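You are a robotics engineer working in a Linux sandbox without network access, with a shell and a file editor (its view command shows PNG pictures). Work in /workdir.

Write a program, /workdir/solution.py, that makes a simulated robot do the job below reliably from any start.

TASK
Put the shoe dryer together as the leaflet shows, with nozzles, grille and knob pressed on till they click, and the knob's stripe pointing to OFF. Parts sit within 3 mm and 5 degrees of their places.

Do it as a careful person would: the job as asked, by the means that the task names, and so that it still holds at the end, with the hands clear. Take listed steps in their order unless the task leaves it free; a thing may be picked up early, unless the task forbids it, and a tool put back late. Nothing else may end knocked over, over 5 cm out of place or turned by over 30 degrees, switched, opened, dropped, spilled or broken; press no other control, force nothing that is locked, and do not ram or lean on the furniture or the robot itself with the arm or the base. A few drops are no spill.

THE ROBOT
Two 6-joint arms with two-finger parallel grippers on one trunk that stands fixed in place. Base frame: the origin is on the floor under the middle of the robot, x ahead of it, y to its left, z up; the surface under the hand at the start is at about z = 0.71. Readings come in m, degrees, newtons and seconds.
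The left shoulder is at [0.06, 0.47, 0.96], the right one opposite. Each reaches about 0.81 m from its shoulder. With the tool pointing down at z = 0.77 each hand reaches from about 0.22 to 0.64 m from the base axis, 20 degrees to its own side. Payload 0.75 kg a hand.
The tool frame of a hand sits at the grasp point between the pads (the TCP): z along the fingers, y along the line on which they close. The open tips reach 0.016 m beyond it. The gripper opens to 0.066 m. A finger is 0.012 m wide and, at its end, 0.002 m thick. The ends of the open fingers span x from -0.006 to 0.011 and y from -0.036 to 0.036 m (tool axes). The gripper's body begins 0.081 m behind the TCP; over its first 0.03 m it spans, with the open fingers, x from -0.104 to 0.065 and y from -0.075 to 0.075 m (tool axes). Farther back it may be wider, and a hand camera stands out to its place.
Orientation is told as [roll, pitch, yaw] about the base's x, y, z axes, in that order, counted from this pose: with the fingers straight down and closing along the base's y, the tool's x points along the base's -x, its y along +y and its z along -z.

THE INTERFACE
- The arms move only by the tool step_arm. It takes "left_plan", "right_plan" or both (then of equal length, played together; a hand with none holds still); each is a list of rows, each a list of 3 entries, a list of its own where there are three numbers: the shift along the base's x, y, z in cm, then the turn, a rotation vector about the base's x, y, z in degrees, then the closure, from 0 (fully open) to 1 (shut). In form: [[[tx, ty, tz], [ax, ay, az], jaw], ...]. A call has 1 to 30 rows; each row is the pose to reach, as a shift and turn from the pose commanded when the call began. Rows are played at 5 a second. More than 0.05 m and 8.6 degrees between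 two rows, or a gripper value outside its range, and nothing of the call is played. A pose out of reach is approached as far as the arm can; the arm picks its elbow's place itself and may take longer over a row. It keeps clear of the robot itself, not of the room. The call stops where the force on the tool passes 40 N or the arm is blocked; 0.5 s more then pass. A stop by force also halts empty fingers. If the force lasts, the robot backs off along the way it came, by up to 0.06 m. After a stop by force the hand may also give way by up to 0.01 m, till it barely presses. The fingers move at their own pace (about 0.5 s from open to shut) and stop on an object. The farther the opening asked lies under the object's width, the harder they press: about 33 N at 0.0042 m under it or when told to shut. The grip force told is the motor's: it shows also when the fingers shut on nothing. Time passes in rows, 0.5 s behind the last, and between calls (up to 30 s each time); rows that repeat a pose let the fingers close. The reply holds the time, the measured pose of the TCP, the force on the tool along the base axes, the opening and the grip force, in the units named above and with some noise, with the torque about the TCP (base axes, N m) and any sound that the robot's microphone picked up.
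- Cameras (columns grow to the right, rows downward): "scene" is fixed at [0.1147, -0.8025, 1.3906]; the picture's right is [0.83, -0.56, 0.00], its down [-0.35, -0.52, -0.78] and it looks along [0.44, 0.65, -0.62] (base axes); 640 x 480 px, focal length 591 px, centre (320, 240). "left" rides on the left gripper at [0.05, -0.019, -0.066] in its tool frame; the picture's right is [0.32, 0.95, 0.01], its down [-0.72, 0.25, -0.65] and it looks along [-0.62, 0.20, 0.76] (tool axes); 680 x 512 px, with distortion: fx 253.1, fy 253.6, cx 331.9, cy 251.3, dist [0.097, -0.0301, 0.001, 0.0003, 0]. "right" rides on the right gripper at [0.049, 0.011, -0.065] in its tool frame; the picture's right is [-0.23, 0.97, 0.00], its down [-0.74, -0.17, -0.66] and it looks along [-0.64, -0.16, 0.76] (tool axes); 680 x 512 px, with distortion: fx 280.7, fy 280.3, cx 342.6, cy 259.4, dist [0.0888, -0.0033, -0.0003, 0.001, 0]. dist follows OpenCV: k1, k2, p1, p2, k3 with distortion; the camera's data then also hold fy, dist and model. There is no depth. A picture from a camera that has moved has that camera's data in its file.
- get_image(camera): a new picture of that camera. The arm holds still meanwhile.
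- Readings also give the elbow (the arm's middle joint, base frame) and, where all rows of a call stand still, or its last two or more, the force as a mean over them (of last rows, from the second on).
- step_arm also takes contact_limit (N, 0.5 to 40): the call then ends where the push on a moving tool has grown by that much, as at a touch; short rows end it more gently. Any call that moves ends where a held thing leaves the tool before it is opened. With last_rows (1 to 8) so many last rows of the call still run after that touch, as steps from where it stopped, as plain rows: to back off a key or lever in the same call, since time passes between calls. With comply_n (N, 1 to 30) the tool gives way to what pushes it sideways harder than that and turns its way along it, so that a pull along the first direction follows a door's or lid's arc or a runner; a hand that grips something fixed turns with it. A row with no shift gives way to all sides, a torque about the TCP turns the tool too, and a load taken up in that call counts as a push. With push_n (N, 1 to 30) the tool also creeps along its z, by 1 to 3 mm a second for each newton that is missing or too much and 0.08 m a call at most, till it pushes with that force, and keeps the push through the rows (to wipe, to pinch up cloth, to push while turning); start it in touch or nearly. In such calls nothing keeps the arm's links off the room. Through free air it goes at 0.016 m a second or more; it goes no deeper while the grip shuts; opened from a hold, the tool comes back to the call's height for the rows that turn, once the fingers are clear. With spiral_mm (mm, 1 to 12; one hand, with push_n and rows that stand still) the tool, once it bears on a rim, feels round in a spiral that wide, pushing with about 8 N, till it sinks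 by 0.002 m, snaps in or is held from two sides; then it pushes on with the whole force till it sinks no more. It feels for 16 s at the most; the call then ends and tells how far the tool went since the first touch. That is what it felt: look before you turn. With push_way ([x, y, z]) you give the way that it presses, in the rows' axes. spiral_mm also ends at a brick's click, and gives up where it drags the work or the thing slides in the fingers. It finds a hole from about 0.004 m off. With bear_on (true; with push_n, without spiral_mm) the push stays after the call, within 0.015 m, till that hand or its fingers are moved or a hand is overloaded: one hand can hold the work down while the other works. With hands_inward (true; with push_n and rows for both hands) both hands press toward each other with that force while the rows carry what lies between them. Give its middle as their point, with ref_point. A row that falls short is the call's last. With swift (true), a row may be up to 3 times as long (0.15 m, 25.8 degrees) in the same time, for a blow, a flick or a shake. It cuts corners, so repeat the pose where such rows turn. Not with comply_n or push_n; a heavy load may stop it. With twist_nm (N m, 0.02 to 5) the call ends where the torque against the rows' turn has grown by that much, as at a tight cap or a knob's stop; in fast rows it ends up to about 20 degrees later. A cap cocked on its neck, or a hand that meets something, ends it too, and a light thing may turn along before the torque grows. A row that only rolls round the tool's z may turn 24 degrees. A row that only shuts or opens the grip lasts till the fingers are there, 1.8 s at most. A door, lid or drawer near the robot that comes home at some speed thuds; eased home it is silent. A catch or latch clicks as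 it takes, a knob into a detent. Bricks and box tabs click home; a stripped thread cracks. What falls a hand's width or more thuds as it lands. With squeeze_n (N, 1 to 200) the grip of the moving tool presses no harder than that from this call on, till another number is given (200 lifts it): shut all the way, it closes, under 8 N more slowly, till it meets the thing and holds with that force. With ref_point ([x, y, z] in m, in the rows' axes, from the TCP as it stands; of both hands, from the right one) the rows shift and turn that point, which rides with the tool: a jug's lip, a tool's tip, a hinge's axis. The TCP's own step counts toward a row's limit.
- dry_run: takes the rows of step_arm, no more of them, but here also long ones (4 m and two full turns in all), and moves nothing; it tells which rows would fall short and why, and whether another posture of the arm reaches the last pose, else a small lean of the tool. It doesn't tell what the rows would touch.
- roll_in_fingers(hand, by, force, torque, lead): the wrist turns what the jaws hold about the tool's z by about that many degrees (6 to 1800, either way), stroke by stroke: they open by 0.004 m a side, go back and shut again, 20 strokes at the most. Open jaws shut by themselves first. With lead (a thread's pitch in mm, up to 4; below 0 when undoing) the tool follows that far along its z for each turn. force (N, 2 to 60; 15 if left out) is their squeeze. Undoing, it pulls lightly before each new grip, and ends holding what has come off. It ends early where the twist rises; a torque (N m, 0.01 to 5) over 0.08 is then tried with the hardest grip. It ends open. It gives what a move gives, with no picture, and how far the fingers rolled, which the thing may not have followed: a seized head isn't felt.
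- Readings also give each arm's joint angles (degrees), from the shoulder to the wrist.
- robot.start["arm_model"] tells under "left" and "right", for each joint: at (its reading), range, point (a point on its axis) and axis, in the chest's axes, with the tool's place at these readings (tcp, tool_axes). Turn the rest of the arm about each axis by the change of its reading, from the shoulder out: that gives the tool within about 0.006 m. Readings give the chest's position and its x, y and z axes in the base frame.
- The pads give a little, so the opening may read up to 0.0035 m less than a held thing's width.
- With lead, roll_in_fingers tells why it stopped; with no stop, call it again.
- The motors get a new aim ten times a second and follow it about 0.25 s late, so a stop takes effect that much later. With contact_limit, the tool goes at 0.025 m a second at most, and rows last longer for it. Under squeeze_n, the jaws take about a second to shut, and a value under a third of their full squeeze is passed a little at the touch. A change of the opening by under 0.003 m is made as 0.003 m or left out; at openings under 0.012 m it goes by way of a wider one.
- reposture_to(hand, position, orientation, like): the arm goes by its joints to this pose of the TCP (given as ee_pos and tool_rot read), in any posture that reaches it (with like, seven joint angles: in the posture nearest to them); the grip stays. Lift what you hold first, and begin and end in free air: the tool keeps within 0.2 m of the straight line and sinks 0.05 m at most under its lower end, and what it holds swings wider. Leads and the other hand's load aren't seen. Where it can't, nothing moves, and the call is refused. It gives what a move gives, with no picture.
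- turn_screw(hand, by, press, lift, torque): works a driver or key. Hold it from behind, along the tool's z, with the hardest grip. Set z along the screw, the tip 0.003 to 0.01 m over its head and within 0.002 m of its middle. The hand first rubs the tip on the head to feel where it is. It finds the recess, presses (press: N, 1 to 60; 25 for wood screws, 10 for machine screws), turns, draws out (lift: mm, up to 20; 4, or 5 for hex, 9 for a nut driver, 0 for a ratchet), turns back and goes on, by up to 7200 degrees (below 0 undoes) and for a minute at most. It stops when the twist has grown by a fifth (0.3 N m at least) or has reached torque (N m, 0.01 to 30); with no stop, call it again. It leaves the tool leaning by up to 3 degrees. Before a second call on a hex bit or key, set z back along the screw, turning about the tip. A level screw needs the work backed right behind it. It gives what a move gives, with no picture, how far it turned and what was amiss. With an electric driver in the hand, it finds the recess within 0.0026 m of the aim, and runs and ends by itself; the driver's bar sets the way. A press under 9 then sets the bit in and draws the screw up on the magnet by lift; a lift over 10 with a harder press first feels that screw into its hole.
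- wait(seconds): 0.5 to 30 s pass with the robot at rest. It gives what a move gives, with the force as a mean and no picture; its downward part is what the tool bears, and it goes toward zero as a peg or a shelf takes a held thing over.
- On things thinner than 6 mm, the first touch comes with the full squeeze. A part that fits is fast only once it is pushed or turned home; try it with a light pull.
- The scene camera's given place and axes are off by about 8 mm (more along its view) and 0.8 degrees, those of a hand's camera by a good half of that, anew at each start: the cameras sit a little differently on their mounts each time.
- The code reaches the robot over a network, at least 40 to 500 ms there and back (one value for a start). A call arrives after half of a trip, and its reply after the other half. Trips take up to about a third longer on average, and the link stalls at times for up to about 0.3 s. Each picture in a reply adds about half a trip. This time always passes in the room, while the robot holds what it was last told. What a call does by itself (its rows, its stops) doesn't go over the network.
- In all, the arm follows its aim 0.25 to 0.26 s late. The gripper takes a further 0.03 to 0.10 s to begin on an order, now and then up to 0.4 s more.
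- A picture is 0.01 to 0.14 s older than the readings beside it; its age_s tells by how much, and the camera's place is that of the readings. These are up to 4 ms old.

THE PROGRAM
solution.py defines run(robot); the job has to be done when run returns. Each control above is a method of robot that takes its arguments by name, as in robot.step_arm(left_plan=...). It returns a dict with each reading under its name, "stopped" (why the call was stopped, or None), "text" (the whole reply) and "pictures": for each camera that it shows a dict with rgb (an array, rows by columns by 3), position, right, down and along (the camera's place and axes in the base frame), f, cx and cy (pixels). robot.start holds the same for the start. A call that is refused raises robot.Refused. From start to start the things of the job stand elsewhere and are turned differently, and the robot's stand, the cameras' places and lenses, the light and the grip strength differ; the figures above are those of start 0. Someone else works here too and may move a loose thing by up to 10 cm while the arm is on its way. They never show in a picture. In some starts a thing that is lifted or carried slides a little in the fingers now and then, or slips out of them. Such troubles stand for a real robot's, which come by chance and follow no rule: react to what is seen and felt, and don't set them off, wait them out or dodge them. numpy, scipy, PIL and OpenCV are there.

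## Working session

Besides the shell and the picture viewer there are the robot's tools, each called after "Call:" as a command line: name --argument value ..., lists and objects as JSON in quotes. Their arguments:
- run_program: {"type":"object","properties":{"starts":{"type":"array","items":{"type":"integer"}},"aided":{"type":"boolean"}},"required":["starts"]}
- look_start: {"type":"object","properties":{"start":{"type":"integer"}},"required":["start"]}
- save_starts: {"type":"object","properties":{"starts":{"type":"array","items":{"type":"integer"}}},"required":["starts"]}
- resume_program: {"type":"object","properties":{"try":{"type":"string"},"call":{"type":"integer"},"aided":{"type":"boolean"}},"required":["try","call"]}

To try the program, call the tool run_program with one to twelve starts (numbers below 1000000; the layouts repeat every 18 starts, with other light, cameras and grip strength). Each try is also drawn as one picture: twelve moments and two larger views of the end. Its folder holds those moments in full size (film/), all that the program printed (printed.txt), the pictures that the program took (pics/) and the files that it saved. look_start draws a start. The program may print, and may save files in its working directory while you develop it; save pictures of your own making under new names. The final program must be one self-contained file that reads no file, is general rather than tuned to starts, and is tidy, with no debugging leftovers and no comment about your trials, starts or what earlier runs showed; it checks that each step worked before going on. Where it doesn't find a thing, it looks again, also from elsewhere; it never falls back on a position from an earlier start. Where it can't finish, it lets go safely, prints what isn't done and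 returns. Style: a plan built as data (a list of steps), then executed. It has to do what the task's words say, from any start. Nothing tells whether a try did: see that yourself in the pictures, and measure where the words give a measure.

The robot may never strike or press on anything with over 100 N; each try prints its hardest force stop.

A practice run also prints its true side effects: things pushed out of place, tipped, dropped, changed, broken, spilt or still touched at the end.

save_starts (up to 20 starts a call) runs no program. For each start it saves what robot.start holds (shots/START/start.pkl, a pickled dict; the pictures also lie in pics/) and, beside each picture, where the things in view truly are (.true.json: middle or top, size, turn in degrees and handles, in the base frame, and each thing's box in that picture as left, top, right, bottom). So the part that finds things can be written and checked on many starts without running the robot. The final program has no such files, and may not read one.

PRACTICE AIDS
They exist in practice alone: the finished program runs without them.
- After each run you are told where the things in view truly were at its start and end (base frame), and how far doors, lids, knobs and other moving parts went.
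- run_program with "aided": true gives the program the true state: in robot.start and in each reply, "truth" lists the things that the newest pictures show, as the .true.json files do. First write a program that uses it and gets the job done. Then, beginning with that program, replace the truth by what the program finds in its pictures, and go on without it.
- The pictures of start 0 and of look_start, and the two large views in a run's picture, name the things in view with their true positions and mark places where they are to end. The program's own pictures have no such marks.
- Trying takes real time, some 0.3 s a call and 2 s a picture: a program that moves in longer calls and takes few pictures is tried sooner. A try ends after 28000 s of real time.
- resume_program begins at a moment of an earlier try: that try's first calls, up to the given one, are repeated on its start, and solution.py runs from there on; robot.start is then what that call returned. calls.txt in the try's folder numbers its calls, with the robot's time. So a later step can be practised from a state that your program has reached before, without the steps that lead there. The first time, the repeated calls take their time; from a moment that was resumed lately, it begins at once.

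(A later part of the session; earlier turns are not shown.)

```bash
cd /workdir && cat src/e_find.py src/f_room.py
```

```text
# ---------------------------------------------------------------- finding things

WORK_AREA = ((0.16, -0.68), (0.6, 1.32))     # corner and size
SLIDING = [12, 12, 8, 0.5, 0.5, 6, 0]       # leeways for fit()
RESTING = [9, 9, 6, 15, 15, 25, 0]


def best_views(views, point, count, size=0.02):
    """The nearest pictures that show a place whole."""
    corners = point + size * np.r_[np.eye(3), -np.eye(3)]
    shares = [view.shows(view.project(corners)).mean() for view in views]
    order = sorted(range(len(views)), key=lambda k: length(views[k].eye - point) / (shares[k] + 1e-3))
    return [views[k] for k in order[:count] if shares[k] > 0.3]


def overlay(views, ground, measure):
    """The mean over pictures of a measure taken on a level grid: what lies at that level adds up."""
    total, weight = 0, 0.1
    for view in views:
        plan, worth = view.from_above(ground)
        worth = cv2.erode(worth, np.ones((3, 3), "u1"))
        total, weight = total + worth * measure(view, plan.astype("f4")), weight + worth
    return total / weight


def peaks(heat, apart, count, least):
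    cells = np.argwhere((heat == ndimage.maximum_filter(heat, apart)) & (heat > least))
    return sorted(map(tuple, cells), key=lambda cell: -heat[cell])[:count]


def bar_filter(heat, half, margin, heading):
    """The mean in a turned rectangle around each cell, less the mean in a margin round it; in cells."""
    reach = int(np.hypot(*half) + 1.5 * margin)
    x, y = np.mgrid[-reach:reach + 1, -reach:reach + 1]
    beyond = np.maximum(np.abs(x * np.cos(heading) + y * np.sin(heading)) - half[0],
                        np.abs(y * np.cos(heading) - x * np.sin(heading)) - half[1])
    inner = np.clip(0.5 - beyond, 0, 1)
    outer = np.clip(margin + 0.5 - beyond, 0, 1) - inner
    return cv2.filter2D(heat.astype("f4"), -1, inner / inner.sum() - outer / outer.sum(),
                        borderType=cv2.BORDER_CONSTANT)


def base_guesses(views, table):
    """Poses at which a white block of the base's size stands, the likeliest first."""
    def whiteness(view, plan):
        glare = np.percentile(view.rgb[::8, ::8, 1], 97)
        return view.likeness(plan, None) * np.clip(3 * plan[..., 1] / glare - 1.2, 0, 1)

    step = 4 * MM
    ground = ground_grid(*WORK_AREA, step, table + 0.9 * DECK_HEIGHT)
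    white = overlay(views, ground, whiteness)
    headings = np.arange(-90, 90, 3) * DEG
    heat = np.array([bar_filter(white, BASE.half[:2] / step, 6, heading) for heading in headings])
    places = [shift(*ground[cell][:2], table + DECK_HEIGHT) @ turn("z", headings[heat.argmax(0)[cell]])
              for cell in peaks(heat.max(0), 15, 2, 0.1)]
    offsets = sorted(itertools.product((0, -0.01, 0.01), repeat=2), key=np.linalg.norm)
    return [place @ shift(*offset) @ turn("z", half_turn)
            for offset in offsets for place in places for half_turn in (0, np.pi)]


def find_dryer(dryer, views, table, leeway):
    """The dryer, fitted to the place where the pictures show it."""
    for guess in base_guesses(views, table):
        seen = fit(dryer.moved_to(guess), best_views(views, guess[:3, 3], 10, 0.05) or views, leeway,
                   reaches=(14, 9, 5, 3))
        if seen.match > 0.48:
            return seen
    raise Setback("the dryer's base was not found")


def edge_directions(view, plan):
    """Edges as complex numbers: their strength, and twice the direction across them."""
    smooth = cv2.GaussianBlur(plan, (0, 0), 0.7)
    slope = cv2.Sobel(smooth, -1, 0, 1) + 1j * cv2.Sobel(smooth, -1, 1, 0)
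    doubled = (slope * slope) @ np.ones(3, "f4") / (8 * smooth[..., 1] + 320) ** 2
    return doubled / (np.abs(doubled) + 0.08 ** 2)


def stances(kind):
    """The ways in which a part can rest on the table."""
    upright = [np.eye(4)] if kind.two_ended else [np.eye(4), turn("x", np.pi)]
    headings = turn("z", np.arange(0, 180 if kind.two_ended else 360, 45) * DEG)
    if kind.is_round:
        return upright + [*(headings @ turn("y", np.pi / 2))]
    return [heading @ side for side in (np.eye(4), turn("x", np.pi / 2), turn("y", np.pi / 2))
            for heading in headings]


class Search:
    """Looks for loose parts in a set of pictures."""

    def __init__(self, views, table, scale, area=WORK_AREA):
        self.views, self.table, self.scale, self.area = views, table, scale, area
        self.edge_maps = []

    def tint_map(self, kind, height):
        ground = ground_grid(*self.area, 3 * MM, self.table + height)
        return ground, overlay(self.views, ground, lambda view, plan: view.likeness(plan, kind.tint))

    def blob_guesses(self, kind):
        ground, heat = self.tint_map(kind, 0.02)
        heat = ndimage.gaussian_filter(heat, 3) - 0.7 * ndimage.gaussian_filter(heat, 9)
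        return [(ground[cell], stances(kind)) for cell in peaks(heat, 9, 9, 0.1)]

    def pipe_guesses(self):
        ground, low = self.tint_map(PIPE, 0.018)
        upright = np.minimum(low, self.tint_map(PIPE, 0.1)[1]) * self.tint_map(PIPE, 0.06)[1]
        headings = np.arange(0, 180, 7.5) * DEG
        lying = np.array([bar_filter(low, (19, 4.5), 3, heading) for heading in headings])
        return ([(ground[cell], [np.eye(4)]) for cell in peaks(ndimage.gaussian_filter(upright, 2.5), 9, 6, 0.1)]
                + [(ground[cell], [turn("z", headings[lying.argmax(0)[cell]]) @ turn("y", np.pi / 2)])
                   for cell in peaks(lying.max(0), 9, 6, 0.35)])

    def ring_guesses(self, kind):
        step = 1.5 * MM
        if not self.edge_maps:
            for height in (0.017, 0.022, 0.027):
                ground = ground_grid(*self.area, step, self.table + height)
                self.edge_maps.append((ground, overlay(self.views, ground, edge_directions)))
        x, y = np.mgrid[-24:25, -24:25]
        ring = np.exp(-0.5 * (np.hypot(x, y) - kind.half[0] * self.scale / step) ** 2)
        ring = ring / ring.sum() * np.exp(2j * np.arctan2(y, x))
        heat = np.max([sum(cv2.filter2D(part(edges).astype("f4"), -1, part(ring).astype("f4"))
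                           for part in (np.real, np.imag)) for _, edges in self.edge_maps], 0)
        return [(self.edge_maps[0][0][cell], stances(kind)[:2]) for cell in peaks(heat, 17, 12, 0.08)]

    def stripe_guesses(self):
        def brightness(_, plan):
            level = np.log(plan.min(-1) + 15)
            return level - cv2.morphologyEx(level, cv2.MORPH_OPEN, np.ones((6, 6), "u1"))

        guesses, headings = [], np.arange(0, 180, 15) * DEG
        for height in (0.019, 0.027):
            ground = ground_grid(*self.area, 1.5 * MM, self.table + height)
            bright = overlay(self.views, ground, brightness)
            heat = np.array([bar_filter(bright, (4.3, 1.2), 4, heading) for heading in headings])
            for cell, back in itertools.product(peaks(heat.max(0), 21, 3, 0.2), (0, np.pi)):
                rest = turn("z", headings[heat.argmax(0)[cell]] + back)
                guesses.append((ground[cell] - STRIPE.at[0] * rest[:3, 0], [rest]))
        return guesses

    def find(self, kind, others, count=1):
        """Up to so many parts of a kind that are not among the others, the surest first."""
        guesses = (self.pipe_guesses() if kind is PIPE else self.blob_guesses(kind) if kind.tint else
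                   self.ring_guesses(kind) + (self.stripe_guesses() if kind is KNOB else []))
        tried = []
        for place, rests in guesses:
            views = best_views(self.views, place, 7)
            if not views or any(length(other.centre - place) < 0.02 for other in others):
                continue
            body = Body(kind, np.eye(4), self.scale)
            poses = [shift(*place[:2], self.table + 5 * MM + body.moved_to(rest).depth()) @ rest for rest in rests]
            body = best_fit(body, poses, views, RESTING, others)
            if body.match > 0.25:
                tried.append((best_fit(body, body.pose @ wobbles(kind), views, RESTING, others), views))
        found = []
        while tried and len(found) < count:
            ratings = [rating(body, views, [*others, *found]) for body, views in tried]
            self.log = getattr(self, 'log', []) + [np.sort(ratings)[::-1][:2]]  # DEV
            if max(ratings) < 0.27:
                break
            found.append(tried.pop(int(np.argmax(ratings)))[0])
        return found


def wobbles(kind):
    """Small turns, and an about-turn, that get a fit out of a false rest."""
    tips = [turn(axis, angle * DEG) for axis in "xy" for angle in (-18, 18)] if kind is not PIPE else []
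    return np.array([np.eye(4), *tips] + ([] if kind.two_ended else [turn("x", np.pi)]))


def rating(body, views, others, clashes=True):
    """How surely a fitted body is there: by its edges, and by the colours in its outline."""
    if clashes and any(other.distance(body.centre) < 4 * MM or length(other.centre - body.centre) < 0.02
                       for other in others):
        return 0.0
    shares = []
    for view in views:
        points = body.edges(view, others)[0]
        points = np.vstack([body.centre + (points - body.centre) * part for part in (0.4, 0.65, 0.9)])
        pixels = view.project(points)
        if body.kind is KNOB and (view.eye - body.centre) @ body.pose[:3, 2] > 0:
            stripe = to_world(body.pose, STRIPE.at + np.outer([-4, 0, 4], [MM, 0, 0]))
            gaps = length(np.cross(stripe[:, None] - view.eye, unit(points - view.eye)))
            pixels = pixels[gaps.min(0) > 4.5 * MM]
        if len(pixels) > 20:
            colours = sample(view.rgb, pixels)
            fitting = view.likeness(colours, body.kind.tint)
            if not body.kind.tint:
                fitting = 1 - 4 * fitting * (colours[:, 2] > 1.7 * np.percentile(colours[:, 2], 40) + 12)
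            shares.append(fitting.mean())
    return body.match * np.clip(np.percentile(shares, 60) / 0.8, 0, 1) if shares else 0.0


# ---------------------------------------------------------------- free space

# The hand as balls (x, y, z, radius) in the tool's axes; a finger's y counts outward from its pad.
FINGER_BALLS = np.array([[-1, 1, 15.5, 1.5], [6.5, 1, 15.5, 1.5], [-4, 4, 5, 3], [7, 4, 5, 3],
                         [-7, 8, -8, 5], [7.5, 8, -8, 5], [-10.5, 12, -22, 7.5], [8, 12, -22, 7.5],
                         [-13.5, 15, -40, 11.5], [11.5, 15, -40, 11.5], [-17, 16, -60, 16],
                         [12, 16, -60, 16], [-4, 20, -88, 23]]) * MM
PALM_BALLS = np.array([[0, 35, -108, 28], [0, -35, -108, 28], [0, 0, -108, 28], [0, 0, -140, 35],
                       [0, 0, -172, 33], [-50, 0, -105, 24], [-80, 0, -107, 28], [35, 0, -100, 18]]) * MM
BOARD = 8 * MM
TRUNK = (np.array([0.0, 0, 0.85]), np.array([0.17, 0.6, 0.04]))      # middle and half size


def box_distance(beyond):
    """The distance from a box, given how far points lie beyond each pair of its faces."""
    return length(np.maximum(beyond, 0)) + np.minimum(beyond.max(-1), 0)


def arm_balls(arm, q, width):
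    """Middles (... x n x 3) and radii of balls that cover fingers, hand and forearm."""
    fingers = FINGER_BALLS + [0, width / 2, 0, 0]
    camera = np.array([57, 15 * arm.sign, -75, 19]) * MM
    hand = np.vstack([fingers, fingers * [1, -1, 1, 1], PALM_BALLS, camera])
    elbow, wrist, tool = arm.links(q)
    forearm = np.linspace(wrist[..., :3, 3], elbow[..., :3, 3], 7, axis=-2)[..., :5, :]
    return np.concatenate([to_world(tool, hand[:, :3]), forearm], -2), np.r_[hand[:, 3], [0.036] * 5]


def part_balls(body):
    """Middles and radii of balls that cover a part, in its own frame."""
    radius = body.half[:2].max()
    reach = max(0, body.half[2] - 0.6 * radius)
    count = 1 + int(np.ceil(1.5 * reach / radius))
    return np.outer(np.linspace(-reach, reach, count), UP), np.full(count, radius)


class Room:
    """What is known of the table and of all that stands on it."""

    CELL = 3 * MM

    def __init__(self, base):
        self.base, self.parts = base, []
        self.table = base.centre[2] - DECK_HEIGHT * base.scale
        self.ground = ground_grid(*WORK_AREA, self.CELL, self.table + BOARD)
        self.boards = self.flat = np.ones(self.ground.shape[:2], "u1")
        self.clutter = KDTree(np.zeros((0, 3)))

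    @property
    def bodies(self):
        return [self.base, *self.parts]

    def besides(self, *bodies):
        return [body for body in self.bodies if body not in bodies]

    def loose(self, kind=None):
        return [part for part in self.parts if not part.seated and kind in (None, part.kind)]

    def dryer(self):
        """The base and the parts that sit on it, as one body."""
        solids = [solid.shifted(to_local(self.base.pose, part.centre) / self.base.scale)
                  for part in self.parts if part.seated for solid in part.kind.solids]
        return Body(Kind("dryer", BASE.solids + solids, is_part=False), self.base.pose, self.base.scale)

    def move_dryer(self, pose):
        move = pose @ inverse(self.base.pose)
        for body in self.besides(*self.loose()):
            body.pose = move @ body.pose

    def chart(self, views, cloud):
        """Map the boards, the places flat enough to set a part down, and the other things."""
        def woodiness(view, plan):
            hue, saturation = hue_and_saturation(plan / view.arm.white)
            return ((np.abs(hue - 66 * DEG) < 15 * DEG) & (saturation > 0.55 * view.arm.wood)
                    & (plan[..., 0] > np.percentile(view.rgb[::8, ::8, 0], 60)))

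        wood = overlay(views, self.ground, woodiness) > 0.55
        wood = ndimage.binary_opening(ndimage.binary_fill_holes(wood), iterations=6)
        patches, count = ndimage.label(wood)
        places = (np.array([body.centre for body in self.bodies]) - self.ground[0, 0])[:, 1::-1] / self.CELL
        among = cv2.fillConvexPoly(np.zeros(wood.shape, "u1"), cv2.convexHull(places.astype("i4")), 1) > 0
        self.boards = np.zeros(wood.shape, "u1")
        for patch in (patches == k + 1 for k in range(count)):
            if (patch & among).sum() > 500:
                outline = cv2.boxPoints(cv2.minAreaRect(np.argwhere(patch)[:, ::-1].astype("f4")))
                cv2.fillConvexPoly(self.boards, np.round(outline).astype("i4"), 1)
        self.flat = self.CELL * (ndimage.distance_transform_edt(self.boards)
                                 + ndimage.distance_transform_edt(1 - self.boards)) * among
        self.boards = cv2.dilate(self.boards, np.ones((3, 3), "u1"))
        cloud = cloud[(cloud[:, 2] > self.table + 2 * BOARD) & (cloud[:, 0] > WORK_AREA[0][0] + 0.05)]
        cloud = cloud[np.min([body.distance(cloud) for body in self.bodies], 0) > 0.012]
        company = KDTree(cloud).query_ball_point(cloud, 0.015, return_length=True)
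        self.clutter = KDTree(cloud[company >= 8])

    def floor(self, points):
        """The height of the table or board under points."""
        cells = (points - self.ground[0, 0])[..., 1::-1] / self.CELL
        return self.table + BOARD * sample(self.boards, cells)

    def gaps(self, points, bodies):
        """The distance of points from the table, the robot's trunk and the given bodies."""
        gaps = np.minimum(points[..., 2] - self.floor(points),
                          box_distance(np.abs(points - TRUNK[0]) - TRUNK[1]))
        for body in bodies:
            near = length(points - body.centre) < length(body.half) + 0.07
            if near.any():
                local = np.abs(to_local(body.pose, points[near]))
                if body.kind.is_round:
                    local = np.c_[length(local[:, :2]), np.zeros(len(local)), local[:, 2]]
                gaps[near] = np.minimum(gaps[near], body.distance(points[near]) if body.kind is BASE
                                        else box_distance(local - body.half))
        return gaps

    def clutter_gaps(self, points):
        """The distance of points from features seen on other things; a rough guide only."""
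        return self.clutter.query(points, distance_upper_bound=0.08)[0] - 0.01

    def crowding(self, arm, q, width, bodies):
        """A cost for postures that come close to things; infinite where they would touch."""
        middles, radii = arm_balls(arm, q, width)
        wanted = np.minimum(4 * MM + 0.7 * radii, 0.018)
        room = (self.gaps(middles, bodies) - radii) / wanted
        tightest = room.min(-1)
        rough = np.clip(1 - (self.clutter_gaps(middles) - radii) / wanted, 0, 1).max(-1)
        return np.where(tightest > 0.2, 4 * np.clip(1 - tightest, 0, 1) ** 2 + 2 * rough ** 2, np.inf)

    def route(self, arm, goal):
        """Postures that lead the arm, with what it holds, over everything to a goal."""
        load = arm.load

        def lifted(q, height):
            reach = length((arm.tool_at(q)[:3, 3] - arm.shoulder)[:2])
            angle = height / max(reach, 0.3)
            return np.clip(q + angle * np.array([0, -1.5, 0.5, 0, 0.8, 0]), JOINT_LOW, JOINT_HIGH)

        def strain(corners):
            q = resampled(np.array([arm.q, *corners]), 61)
            middles, radii = arm_balls(arm, q, arm.width if load else OPENING)
            if load:
                own, sizes = part_balls(load)
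                carried = to_world(arm.tool_at(q) @ arm.held, own)
                middles, radii = np.concatenate([middles, carried], 1), np.r_[radii, sizes]
            gaps = np.minimum(self.gaps(middles, self.besides(load)), self.clutter_gaps(middles) + 0.01) - radii
            gone = np.minimum(gaps[0] + 0.3 * length(middles - middles[0]),
                              gaps[-1] + 0.3 * length(middles - middles[-1]))
            shortfall = np.maximum(np.minimum(gone - 3 * MM, 0.03) - gaps, 0)
            return shortfall.max() + 3 * max(0, min(gaps[[0, -1]].min(), 0.012) - gaps.min())

        routes = []
        for out, back in sorted(itertools.product((0, 0.04, 0.09, 0.15, 0.22), repeat=2), key=sum):
            corners = [lifted(q, height) for q, height in ((arm.q, out), (goal, back)) if height] + [goal]
            routes.append((strain(corners), len(routes), corners))
            if routes[-1][0] == 0:
                break
        if min(routes)[0] > 0.002: trace("route", min(routes)[0] / MM, min(routes)[1])  # DEV
        return min(routes)[2]

    def spots(self, part, count):
        """Flat, roomy places for setting a part down, some way apart."""
        cells = self.ground[::3, ::3][self.flat[::3, ::3] > length(part.half) + 8 * MM]
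        raised = cells + 0.02 * UP
        room = np.min([self.clutter_gaps(raised), *(body.distance(raised) for body in self.besides(part))], 0)
        worth = np.where(room > length(part.half) + 0.015,
                         np.minimum(room, 0.09) - 0.25 * np.abs(cells[:, 1]) - 0.1 * np.abs(cells[:, 0] - 0.35), -1)
        spots = []
        while len(spots) < count and len(worth) and worth.max() > -1:
            spots.append(cells[worth.argmax()])
            worth[length(cells - spots[-1]) < 0.06] = -1
        return [np.r_[spot[:2], self.floor(spot)] for spot in spots]
```

```bash
cd /workdir && cat src/g_plan.py
```

```text
# ---------------------------------------------------------------- choosing grips

# Where on its axis a part is gripped, and how far the fingertips reach past that point, in mm.
GRIPPING = {CARTRIDGE: [(8, 6), (5, 2.5)], FILTER: [(5.5, 3.5)], KNOB: [(3, 6)], GRILLE: [(3, 6)],
            CUP: [(2.5, 5)], PIPE: [(38, 7), (15, 7)], NOZZLE: [(-3, 7)]}
FINGERTIP = np.array([2.6, 0, 17]) * MM
TAKING, LEAVING = 16 * MM, 9 * MM       # how much wider than a part the fingers open
RELAY_COST = 2.0


@dataclass(eq=False)
class Grip:
    """How an arm takes a part, and what that costs."""
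    cost: float
    arm: Arm = None
    hold: np.ndarray = None     # the tool's pose in the part's frame
    goal: np.ndarray = None     # where the part is to go
    direct: bool = True         # whether that is its seat


def symmetries(kind):
    """The turns that leave a part's outer shape as it is."""
    spins = turn("z", np.arange(0, 360, 10 if kind.is_round else 180) * DEG)
    return np.concatenate([spins, turn("x", np.pi) @ spins]) if kind.two_ended else spins


def holds(part):
    """Tool poses for gripping a part by its sides, apart from its symmetries, and their costs."""
    leans = np.arange(-110, 111, 5) * DEG
    sides = (0,) if part.kind.is_round else (np.pi / 2, 0)
    poses = [turn("z", side) @ shift(z=height * MM) @ turn("y", np.pi - leans) @ shift(*UP * bite * MM - FINGERTIP)
             for height, bite in GRIPPING[part.kind] for side in sides]
    return np.concatenate(poses), np.concatenate([0.4 * k + 0.4 * leans ** 2 for k in range(len(poses))])


def grip_width(part, hold):
    return 2 * (part.half[0] if part.kind.is_round else np.abs(hold[..., :3, 1]) @ part.half)


def posture_cost(arm, q):
    """Postures near the ends of the joints' ranges are clumsy."""
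    margins = np.minimum(q - JOINT_LOW, JOINT_HIGH - q) / (np.array([10, 10, 22, 30, 22, 20]) * DEG)
    return np.where(arm.leeway(q) > 0, 2 * (np.clip(1 - margins, 0, 1) ** 2).sum(-1)
                    + 0.05 * q[..., 3] ** 2 + 0.02 * q[..., 5] ** 2, np.inf)


def reach_costs(room, arm, part, tools, opening):
    """The cost of having the open tool at poses round a part, and of coming there from above and behind."""
    stations = arm.joints_for(np.stack([tools, shift(z=0.045) @ tools, tools @ shift(z=-0.045)]))
    costs = posture_cost(arm, stations)
    costs = costs[0] + 0.2 * costs[1:].sum(0)
    openings = np.broadcast_to(np.round(opening, 4), costs.shape)
    for width in np.unique(openings):
        for q, weight in zip(stations, (1, 0.3, 0.3)):
            able = np.isfinite(costs) & (openings == width)
            if able.any():
                costs[able] += weight * room.crowding(arm, q[able], width, room.besides(part))
    return costs + 0.5 * np.arccos(np.clip(-tools[..., 2, 2], -1, 1)) ** 2


def viewpoints(room, arm, point, distance, count):
    """Postures from which the arm's camera sees a place between its fingers, from different sides."""
    headings, leans, spins = np.mgrid[0:360:20, 5:60:10, 0:360:30].reshape(3, -1) * DEG
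    eye, sight = np.array([0.05, 0, -0.066]), np.array([-0.26, 0, 0.97])
    tools = tool_pose(point, headings, leans, spins) @ shift(*-(eye + distance * sight))
    q, sights = arm.joints_for(tools), tools[:, :3, :3] @ sight
    costs = posture_cost(arm, q) + 3 * (1 + sights[:, 2])
    able = np.isfinite(costs)
    middles, radii = arm_balls(arm, q[able], OPENING)
    gaps = (np.minimum(room.gaps(middles, room.bodies), room.clutter_gaps(middles)) - radii).min(-1)
    costs[able] += np.where(gaps > 0.02, 0, np.inf)
    lines = point - sights[able, None] * np.linspace(0.06, 0.14, 7)[:, None]
    costs[able] += 3 * np.clip(1 - room.gaps(lines, room.bodies).min(-1) / 0.025, 0, 1)
    chosen = []
    while len(chosen) < count and np.isfinite(costs.min()):
        chosen.append(costs.argmin())
        costs += 4 * np.exp(-(length(sights - sights[chosen[-1]]) / 0.4) ** 2)
    return q[chosen]


class Planner:
    """Weighs the ways of getting one part to a place, in one go or by way of the table."""

    def __init__(self, room, arms, part):
        self.room, self.arms, self.part = room, arms, part
        plain, self.hold_costs = holds(part)
        self.holds = symmetries(part.kind)[:, None] @ plain
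        self.tables = {}

    def costs_at(self, arm, pose, slack):
        key = arm.side, pose.tobytes(), slack
        if key not in self.tables:
            opening = np.minimum(OPENING, grip_width(self.part, self.holds) + slack)
            self.tables[key] = reach_costs(self.room, arm, self.part, pose @ self.holds, opening)
        return self.tables[key]

    def carry(self, source, goal):
        """The best grip for taking the part from one pose to another."""
        grips = []
        for arm in self.arms:
            take, put = self.costs_at(arm, source, TAKING), self.costs_at(arm, goal, LEAVING)
            total = take + (put if self.part.kind is KNOB else put.min(0)) + self.hold_costs
            best = np.unravel_index(total.argmin(), total.shape)
            grips.append(Grip(total[best], arm, self.holds[best], goal))
        return min(grips, key=lambda grip: grip.cost)

    def rests(self):
        """Poses in which the part can be set down for another grip."""
        kind = self.part.kind
        yaws = range(0, 360, 90) if kind is KNOB else [0] if kind.is_round else range(0, 180, 30)
        return [shift(*spot + UP * self.part.half[2]) @ turn("z", yaw * DEG)
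                for spot in self.room.spots(self.part, 8) for yaw in yaws]

    def nearest_rest(self, arm):
        """The best pose for setting the part down as the arm holds it now."""
        turns = np.eye(4)[None] if self.part.kind is KNOB else symmetries(self.part.kind)
        return min(self.rests(), key=lambda rest: reach_costs(
            self.room, arm, self.part, rest @ turns @ inverse(arm.held), arm.width + LEAVING).min())

    def first_leg(self, goal):
        """The grip that begins the cheapest way to a seat."""
        best = self.carry(self.part.pose, goal)
        if best.cost > RELAY_COST:
            for rest in self.rests():
                leg = self.carry(self.part.pose, rest)
                if leg.cost + RELAY_COST < best.cost:
                    leg.cost, leg.direct = leg.cost + RELAY_COST + self.carry(rest, goal).cost, False
                    best = min(best, leg, key=lambda grip: grip.cost)
        return best
```

```bash
cd /workdir && cat src/h_job.py
```

```text
# ---------------------------------------------------------------- looking about

# Poses of the right tool for the first pictures: x, y, z, then heading, lean and facing in degrees.
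SURVEY = [(0.30, -0.12, 0.98, 0, 0, 30), (0.49, -0.08, 0.91, 0, 20, 20), (0.42, -0.13, 0.94, -60, 35, 130),
          (0.36, -0.41, 0.92, -60, 40, 110), (0.43, -0.51, 0.92, -50, 15, 120), (0.36, -0.36, 0.93, 40, 25, 40),
          (0.50, -0.36, 0.96, 180, 10, 10), (0.44, -0.39, 0.93, 40, 35, -110), (0.47, -0.15, 0.94, 110, 40, -60),
          (0.38, -0.13, 0.94, 140, 45, 10), (0.50, -0.40, 0.96, 110, 40, -50), (0.39, -0.38, 0.91, 160, 35, 0),
          (0.33, -0.44, 0.97, 110, 40, -30)]
ROUGH_TABLE = 0.71
KIT = {PIPE: 4, NOZZLE: 4, FILTER: 1, CARTRIDGE: 1, GRILLE: 1, CUP: 4, KNOB: 1}


class Scout:
    """Takes the arms through free air and keeps what is known of the room up to date."""

    def __init__(self, robot):
        self.arms = [Arm(robot, side) for side in ("left", "right")]
        self.room = None

    def other(self, arm):
        return self.arms[arm is self.arms[0]]

    def nearest(self, point):
        return min(self.arms, key=lambda arm: length(arm.shoulder - point))

    def park(self, arm):
        goal = arm.joints_for(tool_pose([0.33, -0.55 * arm.sign, 1.02], -15 * DEG * arm.sign, 10 * DEG))
        arm.regain_aim()
        if np.abs(arm.q - goal).max() > 8 * DEG:
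            arm.follow(self.room.route(arm, goal) if self.room else [goal])

    def travel(self, arm, goal):
        """Take an arm to a posture, with the other arm out of the way."""
        self.park(self.other(arm))
        arm.regain_aim()
        if not arm.load:
            arm.set_opening(OPENING)
        arm.follow(self.room.route(arm, goal), 0.6 if arm.load else 0.9)

    def look_round(self, arm, point, distance, count):
        views = []
        for q in viewpoints(self.room, arm, point, distance, count):
            self.travel(arm, q)
            views.append(arm.look())
        return views

    def sweep(self):
        """Pictures of the whole table, by both arms."""
        views = []
        for arm in self.arms:
            self.park(arm)
        for arm in self.arms:
            for x, y, z, *angles in SURVEY:
                heading, lean, facing = np.array(angles) * DEG * [arm.sign, 1, arm.sign]
                arm.follow([arm.joints_for(tool_pose([x, y * arm.sign, z], heading, lean, heading - facing))])
                views.append(arm.look())
            self.park(arm)
            balance_colours(arm, views)
        return views

    def survey(self):
        """Calibrate the robot, then find the base, the parts and the free space."""
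        views, calibration = self.sweep(), Calibration(self.arms)
        calibration.add(views, ROUGH_TABLE + 0.02)
        calibration.solve()
        self.room = Room(find_dryer(Body(BASE, np.eye(4), 1.0), views, ROUGH_TABLE, [12, 12, 10, 1, 1, 6, 3]))
        close = [view for arm in self.arms for view in self.look_round(arm, self.room.base.centre, 0.23, 3)]
        calibration.add(close, ROUGH_TABLE + 0.02)
        miss = calibration.solve()
        views += close
        base = fit(self.room.base, best_views(views, self.room.base.centre, 16, 0.05), [12, 12, 10, 1, 1, 6, 3])
        trace("base", miss, base.match, base.centre, base.scale)  # DEV
        if miss > 0.6 or fit(base, close, [1, 1, 1, 0, 0, 1, 0]).match < 0.45:
            raise Setback("the pictures of the base don't agree")
        level = shift(*base.centre) @ turn("z", np.arctan2(base.pose[1, 0], base.pose[0, 0]))
        calibration.reframe(level @ inverse(base.pose))
        self.room = Room(base.moved_to(level))
        self.find_parts(views)
        self.room.chart(views, calibration.cloud())
        keep("room", [a.errors for a in self.arms], [(b.kind.name, b.pose, b.scale) for b in self.room.bodies], self.room.boards, self.room.flat, self.room.clutter)  # DEV

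    def missing(self, kind):
        return KIT[kind] - sum(part.kind is kind for part in self.room.parts)

    def find_parts(self, views):
        search = Search(views, self.room.table, self.room.base.scale)
        for kind in KIT:
            if self.missing(kind):
                found = search.find(kind, self.room.bodies, self.missing(kind))
                trace("found", kind.name, *[(np.round(b.centre, 3).tolist(), round(np.arccos(b.pose[2, 2]) / DEG), round(float(b.match), 2)) for b in found])  # DEV
                self.room.parts += found

    def follow_dryer(self, views):
        """Note a small shift of the dryer; tells whether the pictures show it about where it was."""
        dryer = self.room.dryer()
        seen = fit(dryer, views, [3, 3, 0, 0, 0, 1, 0], self.room.loose())
        corners = np.array([SOCKETS[0], SOCKETS[-1]]) * MM
        moved = length(to_world(seen.pose, corners) - to_world(dryer.pose, corners)).max()
        trace("dryer", moved / MM, seen.match, seen.shown)  # DEV
        if seen.match > 0.4 and moved > 1 * MM:
            self.room.move_dryer(seen.pose)
        return seen.match > 0.4

    def seek_dryer(self, arm):
        """Look at the dryer from above and find it again if it was moved; gives the pictures."""
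        views = self.look_round(arm, self.room.base.centre, 0.27, 4)
        if not self.follow_dryer(views):
            self.room.move_dryer(find_dryer(self.room.dryer(), views, self.room.table, [12, 12, 0, 0, 0, 6, 0]).pose)
        return views

    def seek_parts(self, kind, near):
        """Look for missing parts round the place where one was last, then over the whole table."""
        if near is not None:
            near = np.r_[near[:2], self.room.table + 0.03]
            self.find_parts(self.look_round(self.nearest(near), near, 0.25, 5))
        if self.missing(kind):
            views = []
            for arm in self.arms:
                views += self.seek_dryer(arm)
                for x, y in itertools.product((0.3, 0.45, 0.62), (0.05, 0.25, 0.45)):
                    views += self.look_round(arm, np.array([x, -y * arm.sign, self.room.table]), 0.28, 2)
            self.room.parts = [part for part in self.room.parts if part.seated]
            self.find_parts(views)


# ---------------------------------------------------------------- handling parts

@dataclass(eq=False)
class Seat:
    """A part's place on the base; lengths in mm."""
    kind: Kind
    at: tuple           # on the deck
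    height: float       # of the part's underside over the deck
    entry: float        # how far above that the part meets its seat
    force: float = 4    # the least push that it gets, N
    short: float = 0    # how far above home the fingers may have to let go
    clicks: bool = False
    part: Body = None

    def pose(self, base):
        middle = np.array(self.at) * MM + UP * (self.height * MM + self.kind.half[2])
        return base.pose @ shift(*middle * base.scale)

    def errors(self, part, base):
        """How far a part lies beside and above its place, and by what angle it is off."""
        offset = inverse(self.pose(base)) @ part.pose
        if self.kind.is_round and self.kind is not KNOB:
            angle = np.arccos(min(1, abs(offset[2, 2]) if self.kind.two_ended else offset[2, 2]))
        else:
            angle = angle_between(offset, np.eye(4) if self.kind is KNOB else symmetries(self.kind)).min()
        return length(offset[:2, 3]), offset[2, 3], angle


PROBES = np.array([[0, 0], [0, 0], [0, 0], [1, 1], [-1, -1], [1, -1], [-1, 1]]) * 1.1 * MM
PUSHES = (4, 9, 14, 18, 3, 22, 26)      # N; the pause frees a part that has jammed


def backed_off(tool, distance):
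    return shift(z=distance / 2) @ tool @ shift(z=-distance / 2)


class Fitter(Scout):
    """Takes parts and puts them on the dryer."""

    def __init__(self, robot):
        super().__init__(robot)
        self.last_seen = None       # where the part that is missing was last

    def lose(self, part):
        self.room.parts.remove(part)
        self.last_seen = part.centre

    def confirm(self, part, views, leeway):
        """Correct a part's pose by new pictures; a Setback if they don't show it there."""
        seen = fit(part, views, leeway, self.room.bodies)
        sureness = rating(seen, views, self.room.besides(part), clashes=False)
        trace("seen", (seen.centre - part.centre) / MM, angle_between(seen.pose, part.pose) / DEG, seen.match, sureness, seen.shown)  # DEV
        if sureness < 0.3:
            self.lose(part)
            raise Setback(f"the {part.kind.name} is not where it was expected")
        part.pose = seen.pose

    def take(self, part, grip):
        """Close in on a part, looking as the hand comes nearer, and lift it."""
        arm, width = grip.arm, grip_width(part, grip.hold)
        self.travel(arm, arm.joints_for(backed_off(part.pose @ grip.hold, 0.07)))
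        self.confirm(part, [arm.look()], [3, 3, 0.5, 1.5, 1.5, 4, 0])
        arm.move(backed_off(part.pose @ grip.hold, 0.035))
        self.confirm(part, [arm.look()], [2, 2, 0.5, 1, 1, 3, 0.5])
        arm.set_opening(width + TAKING)
        arm.settle(part.pose @ grip.hold, FINGERTIP, 1.3 * MM)
        self.confirm(part, [arm.look()], [1, 1, 0.3, 0.5, 0.5, 2, 2])
        if length(arm.miss(part.pose @ grip.hold, FINGERTIP)) > 4 * MM:
            raise Setback(f"the fingers did not get round the {part.kind.name}")
        arm.work_fingers(0)
        trace("closed", arm.width / MM, width / MM)  # DEV
        if not -5.5 * MM < arm.width - width < 1.5 * MM:
            self.lose(part)
            raise Setback(f"the fingers did not close on the {part.kind.name}")
        arm.hold(part, shift(*-to_local(arm.tool, part.centre)[1] * arm.tool[:3, 1]) @ part.pose)
        arm.move(shift(z=0.035) @ arm.tool)
        self.measure_load(arm, arm.look())

    def measure_load(self, arm, view):
        """See how the part lies in the fingers."""
        part = arm.load
        if arm.width < 8 * MM:
            raise Setback(f"the {part.kind.name} slipped out of the fingers")
        still, slid = (fit(part, [view], leeway, self.room.bodies, arm.tool[:3, :3], reaches)
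                       for leeway, reaches in (([0.6, 0.2, 0.6, 0.3, 0.7, 0.3, 2], (5, 3)),
                                               ([4, 0.3, 4, 1, 8, 1, 0.5], (18, 10, 5, 3))))
        arm.hold(part, (slid if slid.match > still.match + 0.07 else still).pose)
        trace("inhand", arm.held[:3, 3] / MM, still.match, slid.match, (slid.centre - still.centre) @ arm.tool[:3, :3] / MM, angle_between(slid.pose, still.pose) / DEG, arm.width / MM)  # DEV
        keep("inhand", part.kind.name, arm.held, part.scale)  # DEV

    def bring_over(self, arm, goal, height):
        """Carry the part to above a goal, turned as suits the arm; gives the goal so turned."""
        part = arm.load
        goals = goal @ (np.eye(4)[None] if part.kind is KNOB else symmetries(part.kind))
        costs = reach_costs(self.room, arm, part, shift(z=3 * MM) @ goals @ inverse(arm.held), arm.width + LEAVING)
        if not np.isfinite(costs.min()):
            raise Setback(f"the {part.kind.name} can't be set down as it is held")
        goal = goals[costs.argmin()]
        self.travel(arm, arm.joints_for(shift(z=height + 0.025) @ goal @ inverse(arm.held)))
        return goal

    def let_go(self, arm, tool, foot):
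        arm.push(tool, foot, 0)
        arm.load = None
        arm.work_fingers(arm.width + LEAVING + 2 * MM)
        arm.move(shift(z=0.02) @ backed_off(arm.tool, 0.04))

    def set_down(self, arm, goal):
        """Stand the part on the table."""
        part, goal = arm.load, self.bring_over(arm, goal, 0.01)
        self.measure_load(arm, arm.look())
        tool, middle = goal @ inverse(arm.held), arm.held[:3, 3]
        arm.move(tool, 0.15)
        for _ in range(4):
            tool = shift(z=min(0.0, arm.miss(tool, middle)[2])) @ tool
            arm.push(tool, middle, 3)
            if arm.miss(tool, middle)[2] > -2.5 * MM:
                break
        self.let_go(arm, tool, middle)
        self.confirm(part, self.look_round(arm, part.centre, 0.17, 2), RESTING)

    def enter(self, arm, goal, entry):
        """Feel the part into the mouth of its seat; gives the tool's pose at home and the part's foot."""
        for probe in PROBES:
            home = goal @ inverse(arm.held)
            foot = to_local(home, goal[:3, 3] - UP * arm.load.half[2])
            tried = shift(*probe) @ home
            arm.settle(shift(z=entry + 5 * MM) @ tried, foot, 1 * MM)
            arm.move(shift(z=entry - 7 * MM) @ tried, 0.08)
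            trace("dip", arm.miss(home, foot) / MM - UP * entry / MM)  # DEV
            for force in (3, 6):
                if arm.miss(home, foot)[2] > entry - 4 * MM:
                    arm.push(tried, foot, force)
            if arm.miss(home, foot)[2] < entry - 4 * MM or "snap" in arm.heard:
                return home, foot
            arm.move(shift(z=entry + 12 * MM) @ home, 0.15)
            self.measure_load(arm, arm.look())
        raise Setback(f"the {arm.load.kind.name} does not find its seat")

    def insert(self, arm, seat):
        """Put the part that an arm holds on its seat and push it home."""
        room, entry = self.room, seat.entry * MM * self.room.base.scale
        for _ in range(3):
            goal = self.bring_over(arm, shift(z=seat.short * MM) @ seat.pose(room.base), entry + 0.015)
            on_base = inverse(room.base.pose) @ shift(z=-seat.short * MM) @ goal
            if self.follow_dryer([arm.look()]):
                break
            self.seek_dryer(self.other(arm))
        goal = room.base.pose @ on_base
        arm.move(shift(z=entry + 0.015) @ goal @ inverse(arm.held))
        self.measure_load(arm, arm.look())
        arm.heard = ""
        home, foot = self.enter(arm, goal, entry)
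        if arm.miss(home, foot)[2] > 12 * MM:
            arm.move(shift(z=3 * MM) @ home, 0.12)
        for force in PUSHES:
            if "snap" in arm.heard:
                break
            arm.push(home, foot, force)
            if not seat.clicks and force >= seat.force and arm.miss(home, foot)[2] < (seat.short + 1.5) * MM:
                break
        self.let_go(arm, home, foot)

    def press_top(self, part):
        """Press a part home with the tips of shut fingers; tells whether it clicked."""
        headings, leans, spins = np.mgrid[0:360:15, 0:55:5, 0:360:90].reshape(3, -1) * DEG
        tools = tool_pose(part.centre + UP * part.half[2], headings, leans, spins) @ shift(*-FINGERTIP)
        costs = np.array([reach_costs(self.room, arm, part, tools, 0.0) + 2 * leans ** 2 for arm in self.arms])
        if not np.isfinite(costs.min()):
            raise Setback(f"the top of the {part.kind.name} is out of reach")
        arm, tool = self.arms[costs.min(1).argmin()], tools[costs.min(0).argmin()]
        self.travel(arm, arm.joints_for(shift(z=0.045) @ tool))
        arm.work_fingers(0)
        arm.settle(shift(z=7 * MM) @ tool, FINGERTIP, 1.3 * MM)
        arm.heard = ""
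        for force in (3, 10, 16, 21, 25, 28, 31):
            if "snap" not in arm.heard:
                arm.push(tool, FINGERTIP, force)
        arm.push(tool, FINGERTIP, 0)
        arm.move(shift(z=0.045) @ tool)
        return "snap" in arm.heard

    def inspect(self, arm, part, seat):
        """See how a part sits on its seat."""
        self.confirm(part, self.look_round(arm, part.centre, 0.17, 2), [2, 2, 4, 3, 3, 6, 0])
        trace("RESULT", part.kind.name, np.array(seat.errors(part, self.room.base)) / [MM, MM, DEG])  # DEV
        return seat.errors(part, self.room.base)

    def secure(self, arm, part, seat):
        """Check a part that was put on its seat, and press it once more if it is not home."""
        clicked = "snap" in arm.heard
        aside, above, angle = self.inspect(arm, part, seat)
        if aside < 3 * MM and not clicked and (seat.clicks or above > 1.5 * MM) and part.kind not in (CUP, PIPE):
            clicked = self.press_top(part)
            aside, above, angle = self.inspect(arm, part, seat)
        if not clicked and (seat.clicks or aside > 2.5 * MM or above > 2.2 * MM or angle > 4.5 * DEG):
            raise Setback(f"the {part.kind.name} does not sit right")
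        part.pose, part.seated, seat.part = seat.pose(self.room.base), True, part

    def choose(self, seats):
        """Share the parts among the seats; gives part, grip and seat for the most awkward pair."""
        parts = self.room.loose(seats[0].kind)
        goals = [shift(z=seat.short * MM) @ seat.pose(self.room.base) for seat in seats]
        grips = [[*map(Planner(self.room, self.arms, part).first_leg, goals)] for part in parts]
        pairings = ([(part, row[k], seats[k]) for part, row, k in zip(parts, grips, order)]
                    for order in itertools.permutations(range(len(seats))))
        pairs = min(pairings, key=lambda pairs: sum(min(grip.cost, 99) for _, grip, _ in pairs))
        pairs = [pair for pair in pairs if np.isfinite(pair[1].cost)]
        if not pairs:
            for part in parts:
                self.lose(part)
            raise Setback(f"no {seats[0].kind.name} within reach was found")
        return max(pairs, key=lambda pair: pair[1].cost)

    def advance(self, seats):
        """Bring one part onto one of the seats, or to a place from which it can get there."""
        if self.missing(seats[0].kind):
            self.seek_parts(seats[0].kind, self.last_seen)
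        part, grip, seat = self.choose(seats)
        trace("====", part.kind.name, grip.arm.side, "lean", np.arccos(-grip.hold[2, 2]) / DEG, "cost", grip.cost, "seat" if grip.direct else "relay")  # DEV
        self.take(part, grip)
        if grip.direct:
            self.insert(grip.arm, seat)
            self.secure(grip.arm, part, seat)
        else:
            self.set_down(grip.arm, grip.goal)

    def free_hands(self):
        """After a setback: stand what is held on the table and lift the hands clear."""
        for arm in self.arms:
            if arm.load and arm.width < 8 * MM:
                self.lose(arm.load)
                arm.load = None
            if self.room and arm.tool[2, 3] < 1.0:
                if not arm.load:
                    arm.work_fingers(arm.width + LEAVING)
                arm.move(shift(z=0.05) @ arm.tool)
            if arm.load:
                self.measure_load(arm, arm.look())
                self.set_down(arm, Planner(self.room, self.arms, arm.load).nearest_rest(arm))


# ---------------------------------------------------------------- the plan

def make_plan():
    """The leaflet's steps in their order: what each is called, and the seats that it fills."""
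    return [
        ("scent cartridge into its slot", [Seat(CARTRIDGE, SLOT, 0.3, entry=13.5, force=22)]),
        ("air filter into its well", [Seat(FILTER, WELL, 0, entry=10, short=4)]),
        ("knob onto its shaft, stripe to OFF", [Seat(KNOB, SHAFT, 0.4, entry=10, clicks=True)]),
        ("grille over the filter", [Seat(GRILLE, WELL, 0.1, entry=10, clicks=True)]),
        ("drip cups round the sockets", [Seat(CUP, at, 0.5, entry=28.3) for at in SOCKETS]),
        ("air pipes into the sockets", [Seat(PIPE, at, 0.6, entry=28) for at in SOCKETS]),
        ("nozzles onto the pipes", [Seat(NOZZLE, at, 102.4, entry=13, clicks=True) for at in SOCKETS]),
    ]


def attempt(fitter, robot, action, *arguments):
    """Try an action, and get the hands free and clear if it fails; tells whether it worked."""
    try:
        action(*arguments)
        return True
    except (Setback, robot.Refused) as setback:
        print("Setback:", setback)
        trace("SETBACK", setback)  # DEV
    for _ in range(3):
        try:
            fitter.free_hands()
            break
        except (Setback, robot.Refused) as setback:
            print("Setback while clearing the hands:", setback)
            trace("SETBACK2", setback)  # DEV
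    return False


def run(robot):
    fitter, plan = Fitter(robot), make_plan()
    if any(attempt(fitter, robot, fitter.survey) for _ in range(3)):
        for _, seats in plan:
            for _ in range(6 + 3 * len(seats)):
                free = [seat for seat in seats if not seat.part]
                if free:
                    attempt(fitter, robot, fitter.advance, free)
            if not all(seat.part for seat in seats):
                break
    for arm in fitter.arms:
        attempt(fitter, robot, fitter.park, arm)
    undone = [name for name, seats in plan if not all(seat.part for seat in seats)]
    print("Not done: " + "; ".join(undone) if undone else "The shoe dryer is assembled.")
```

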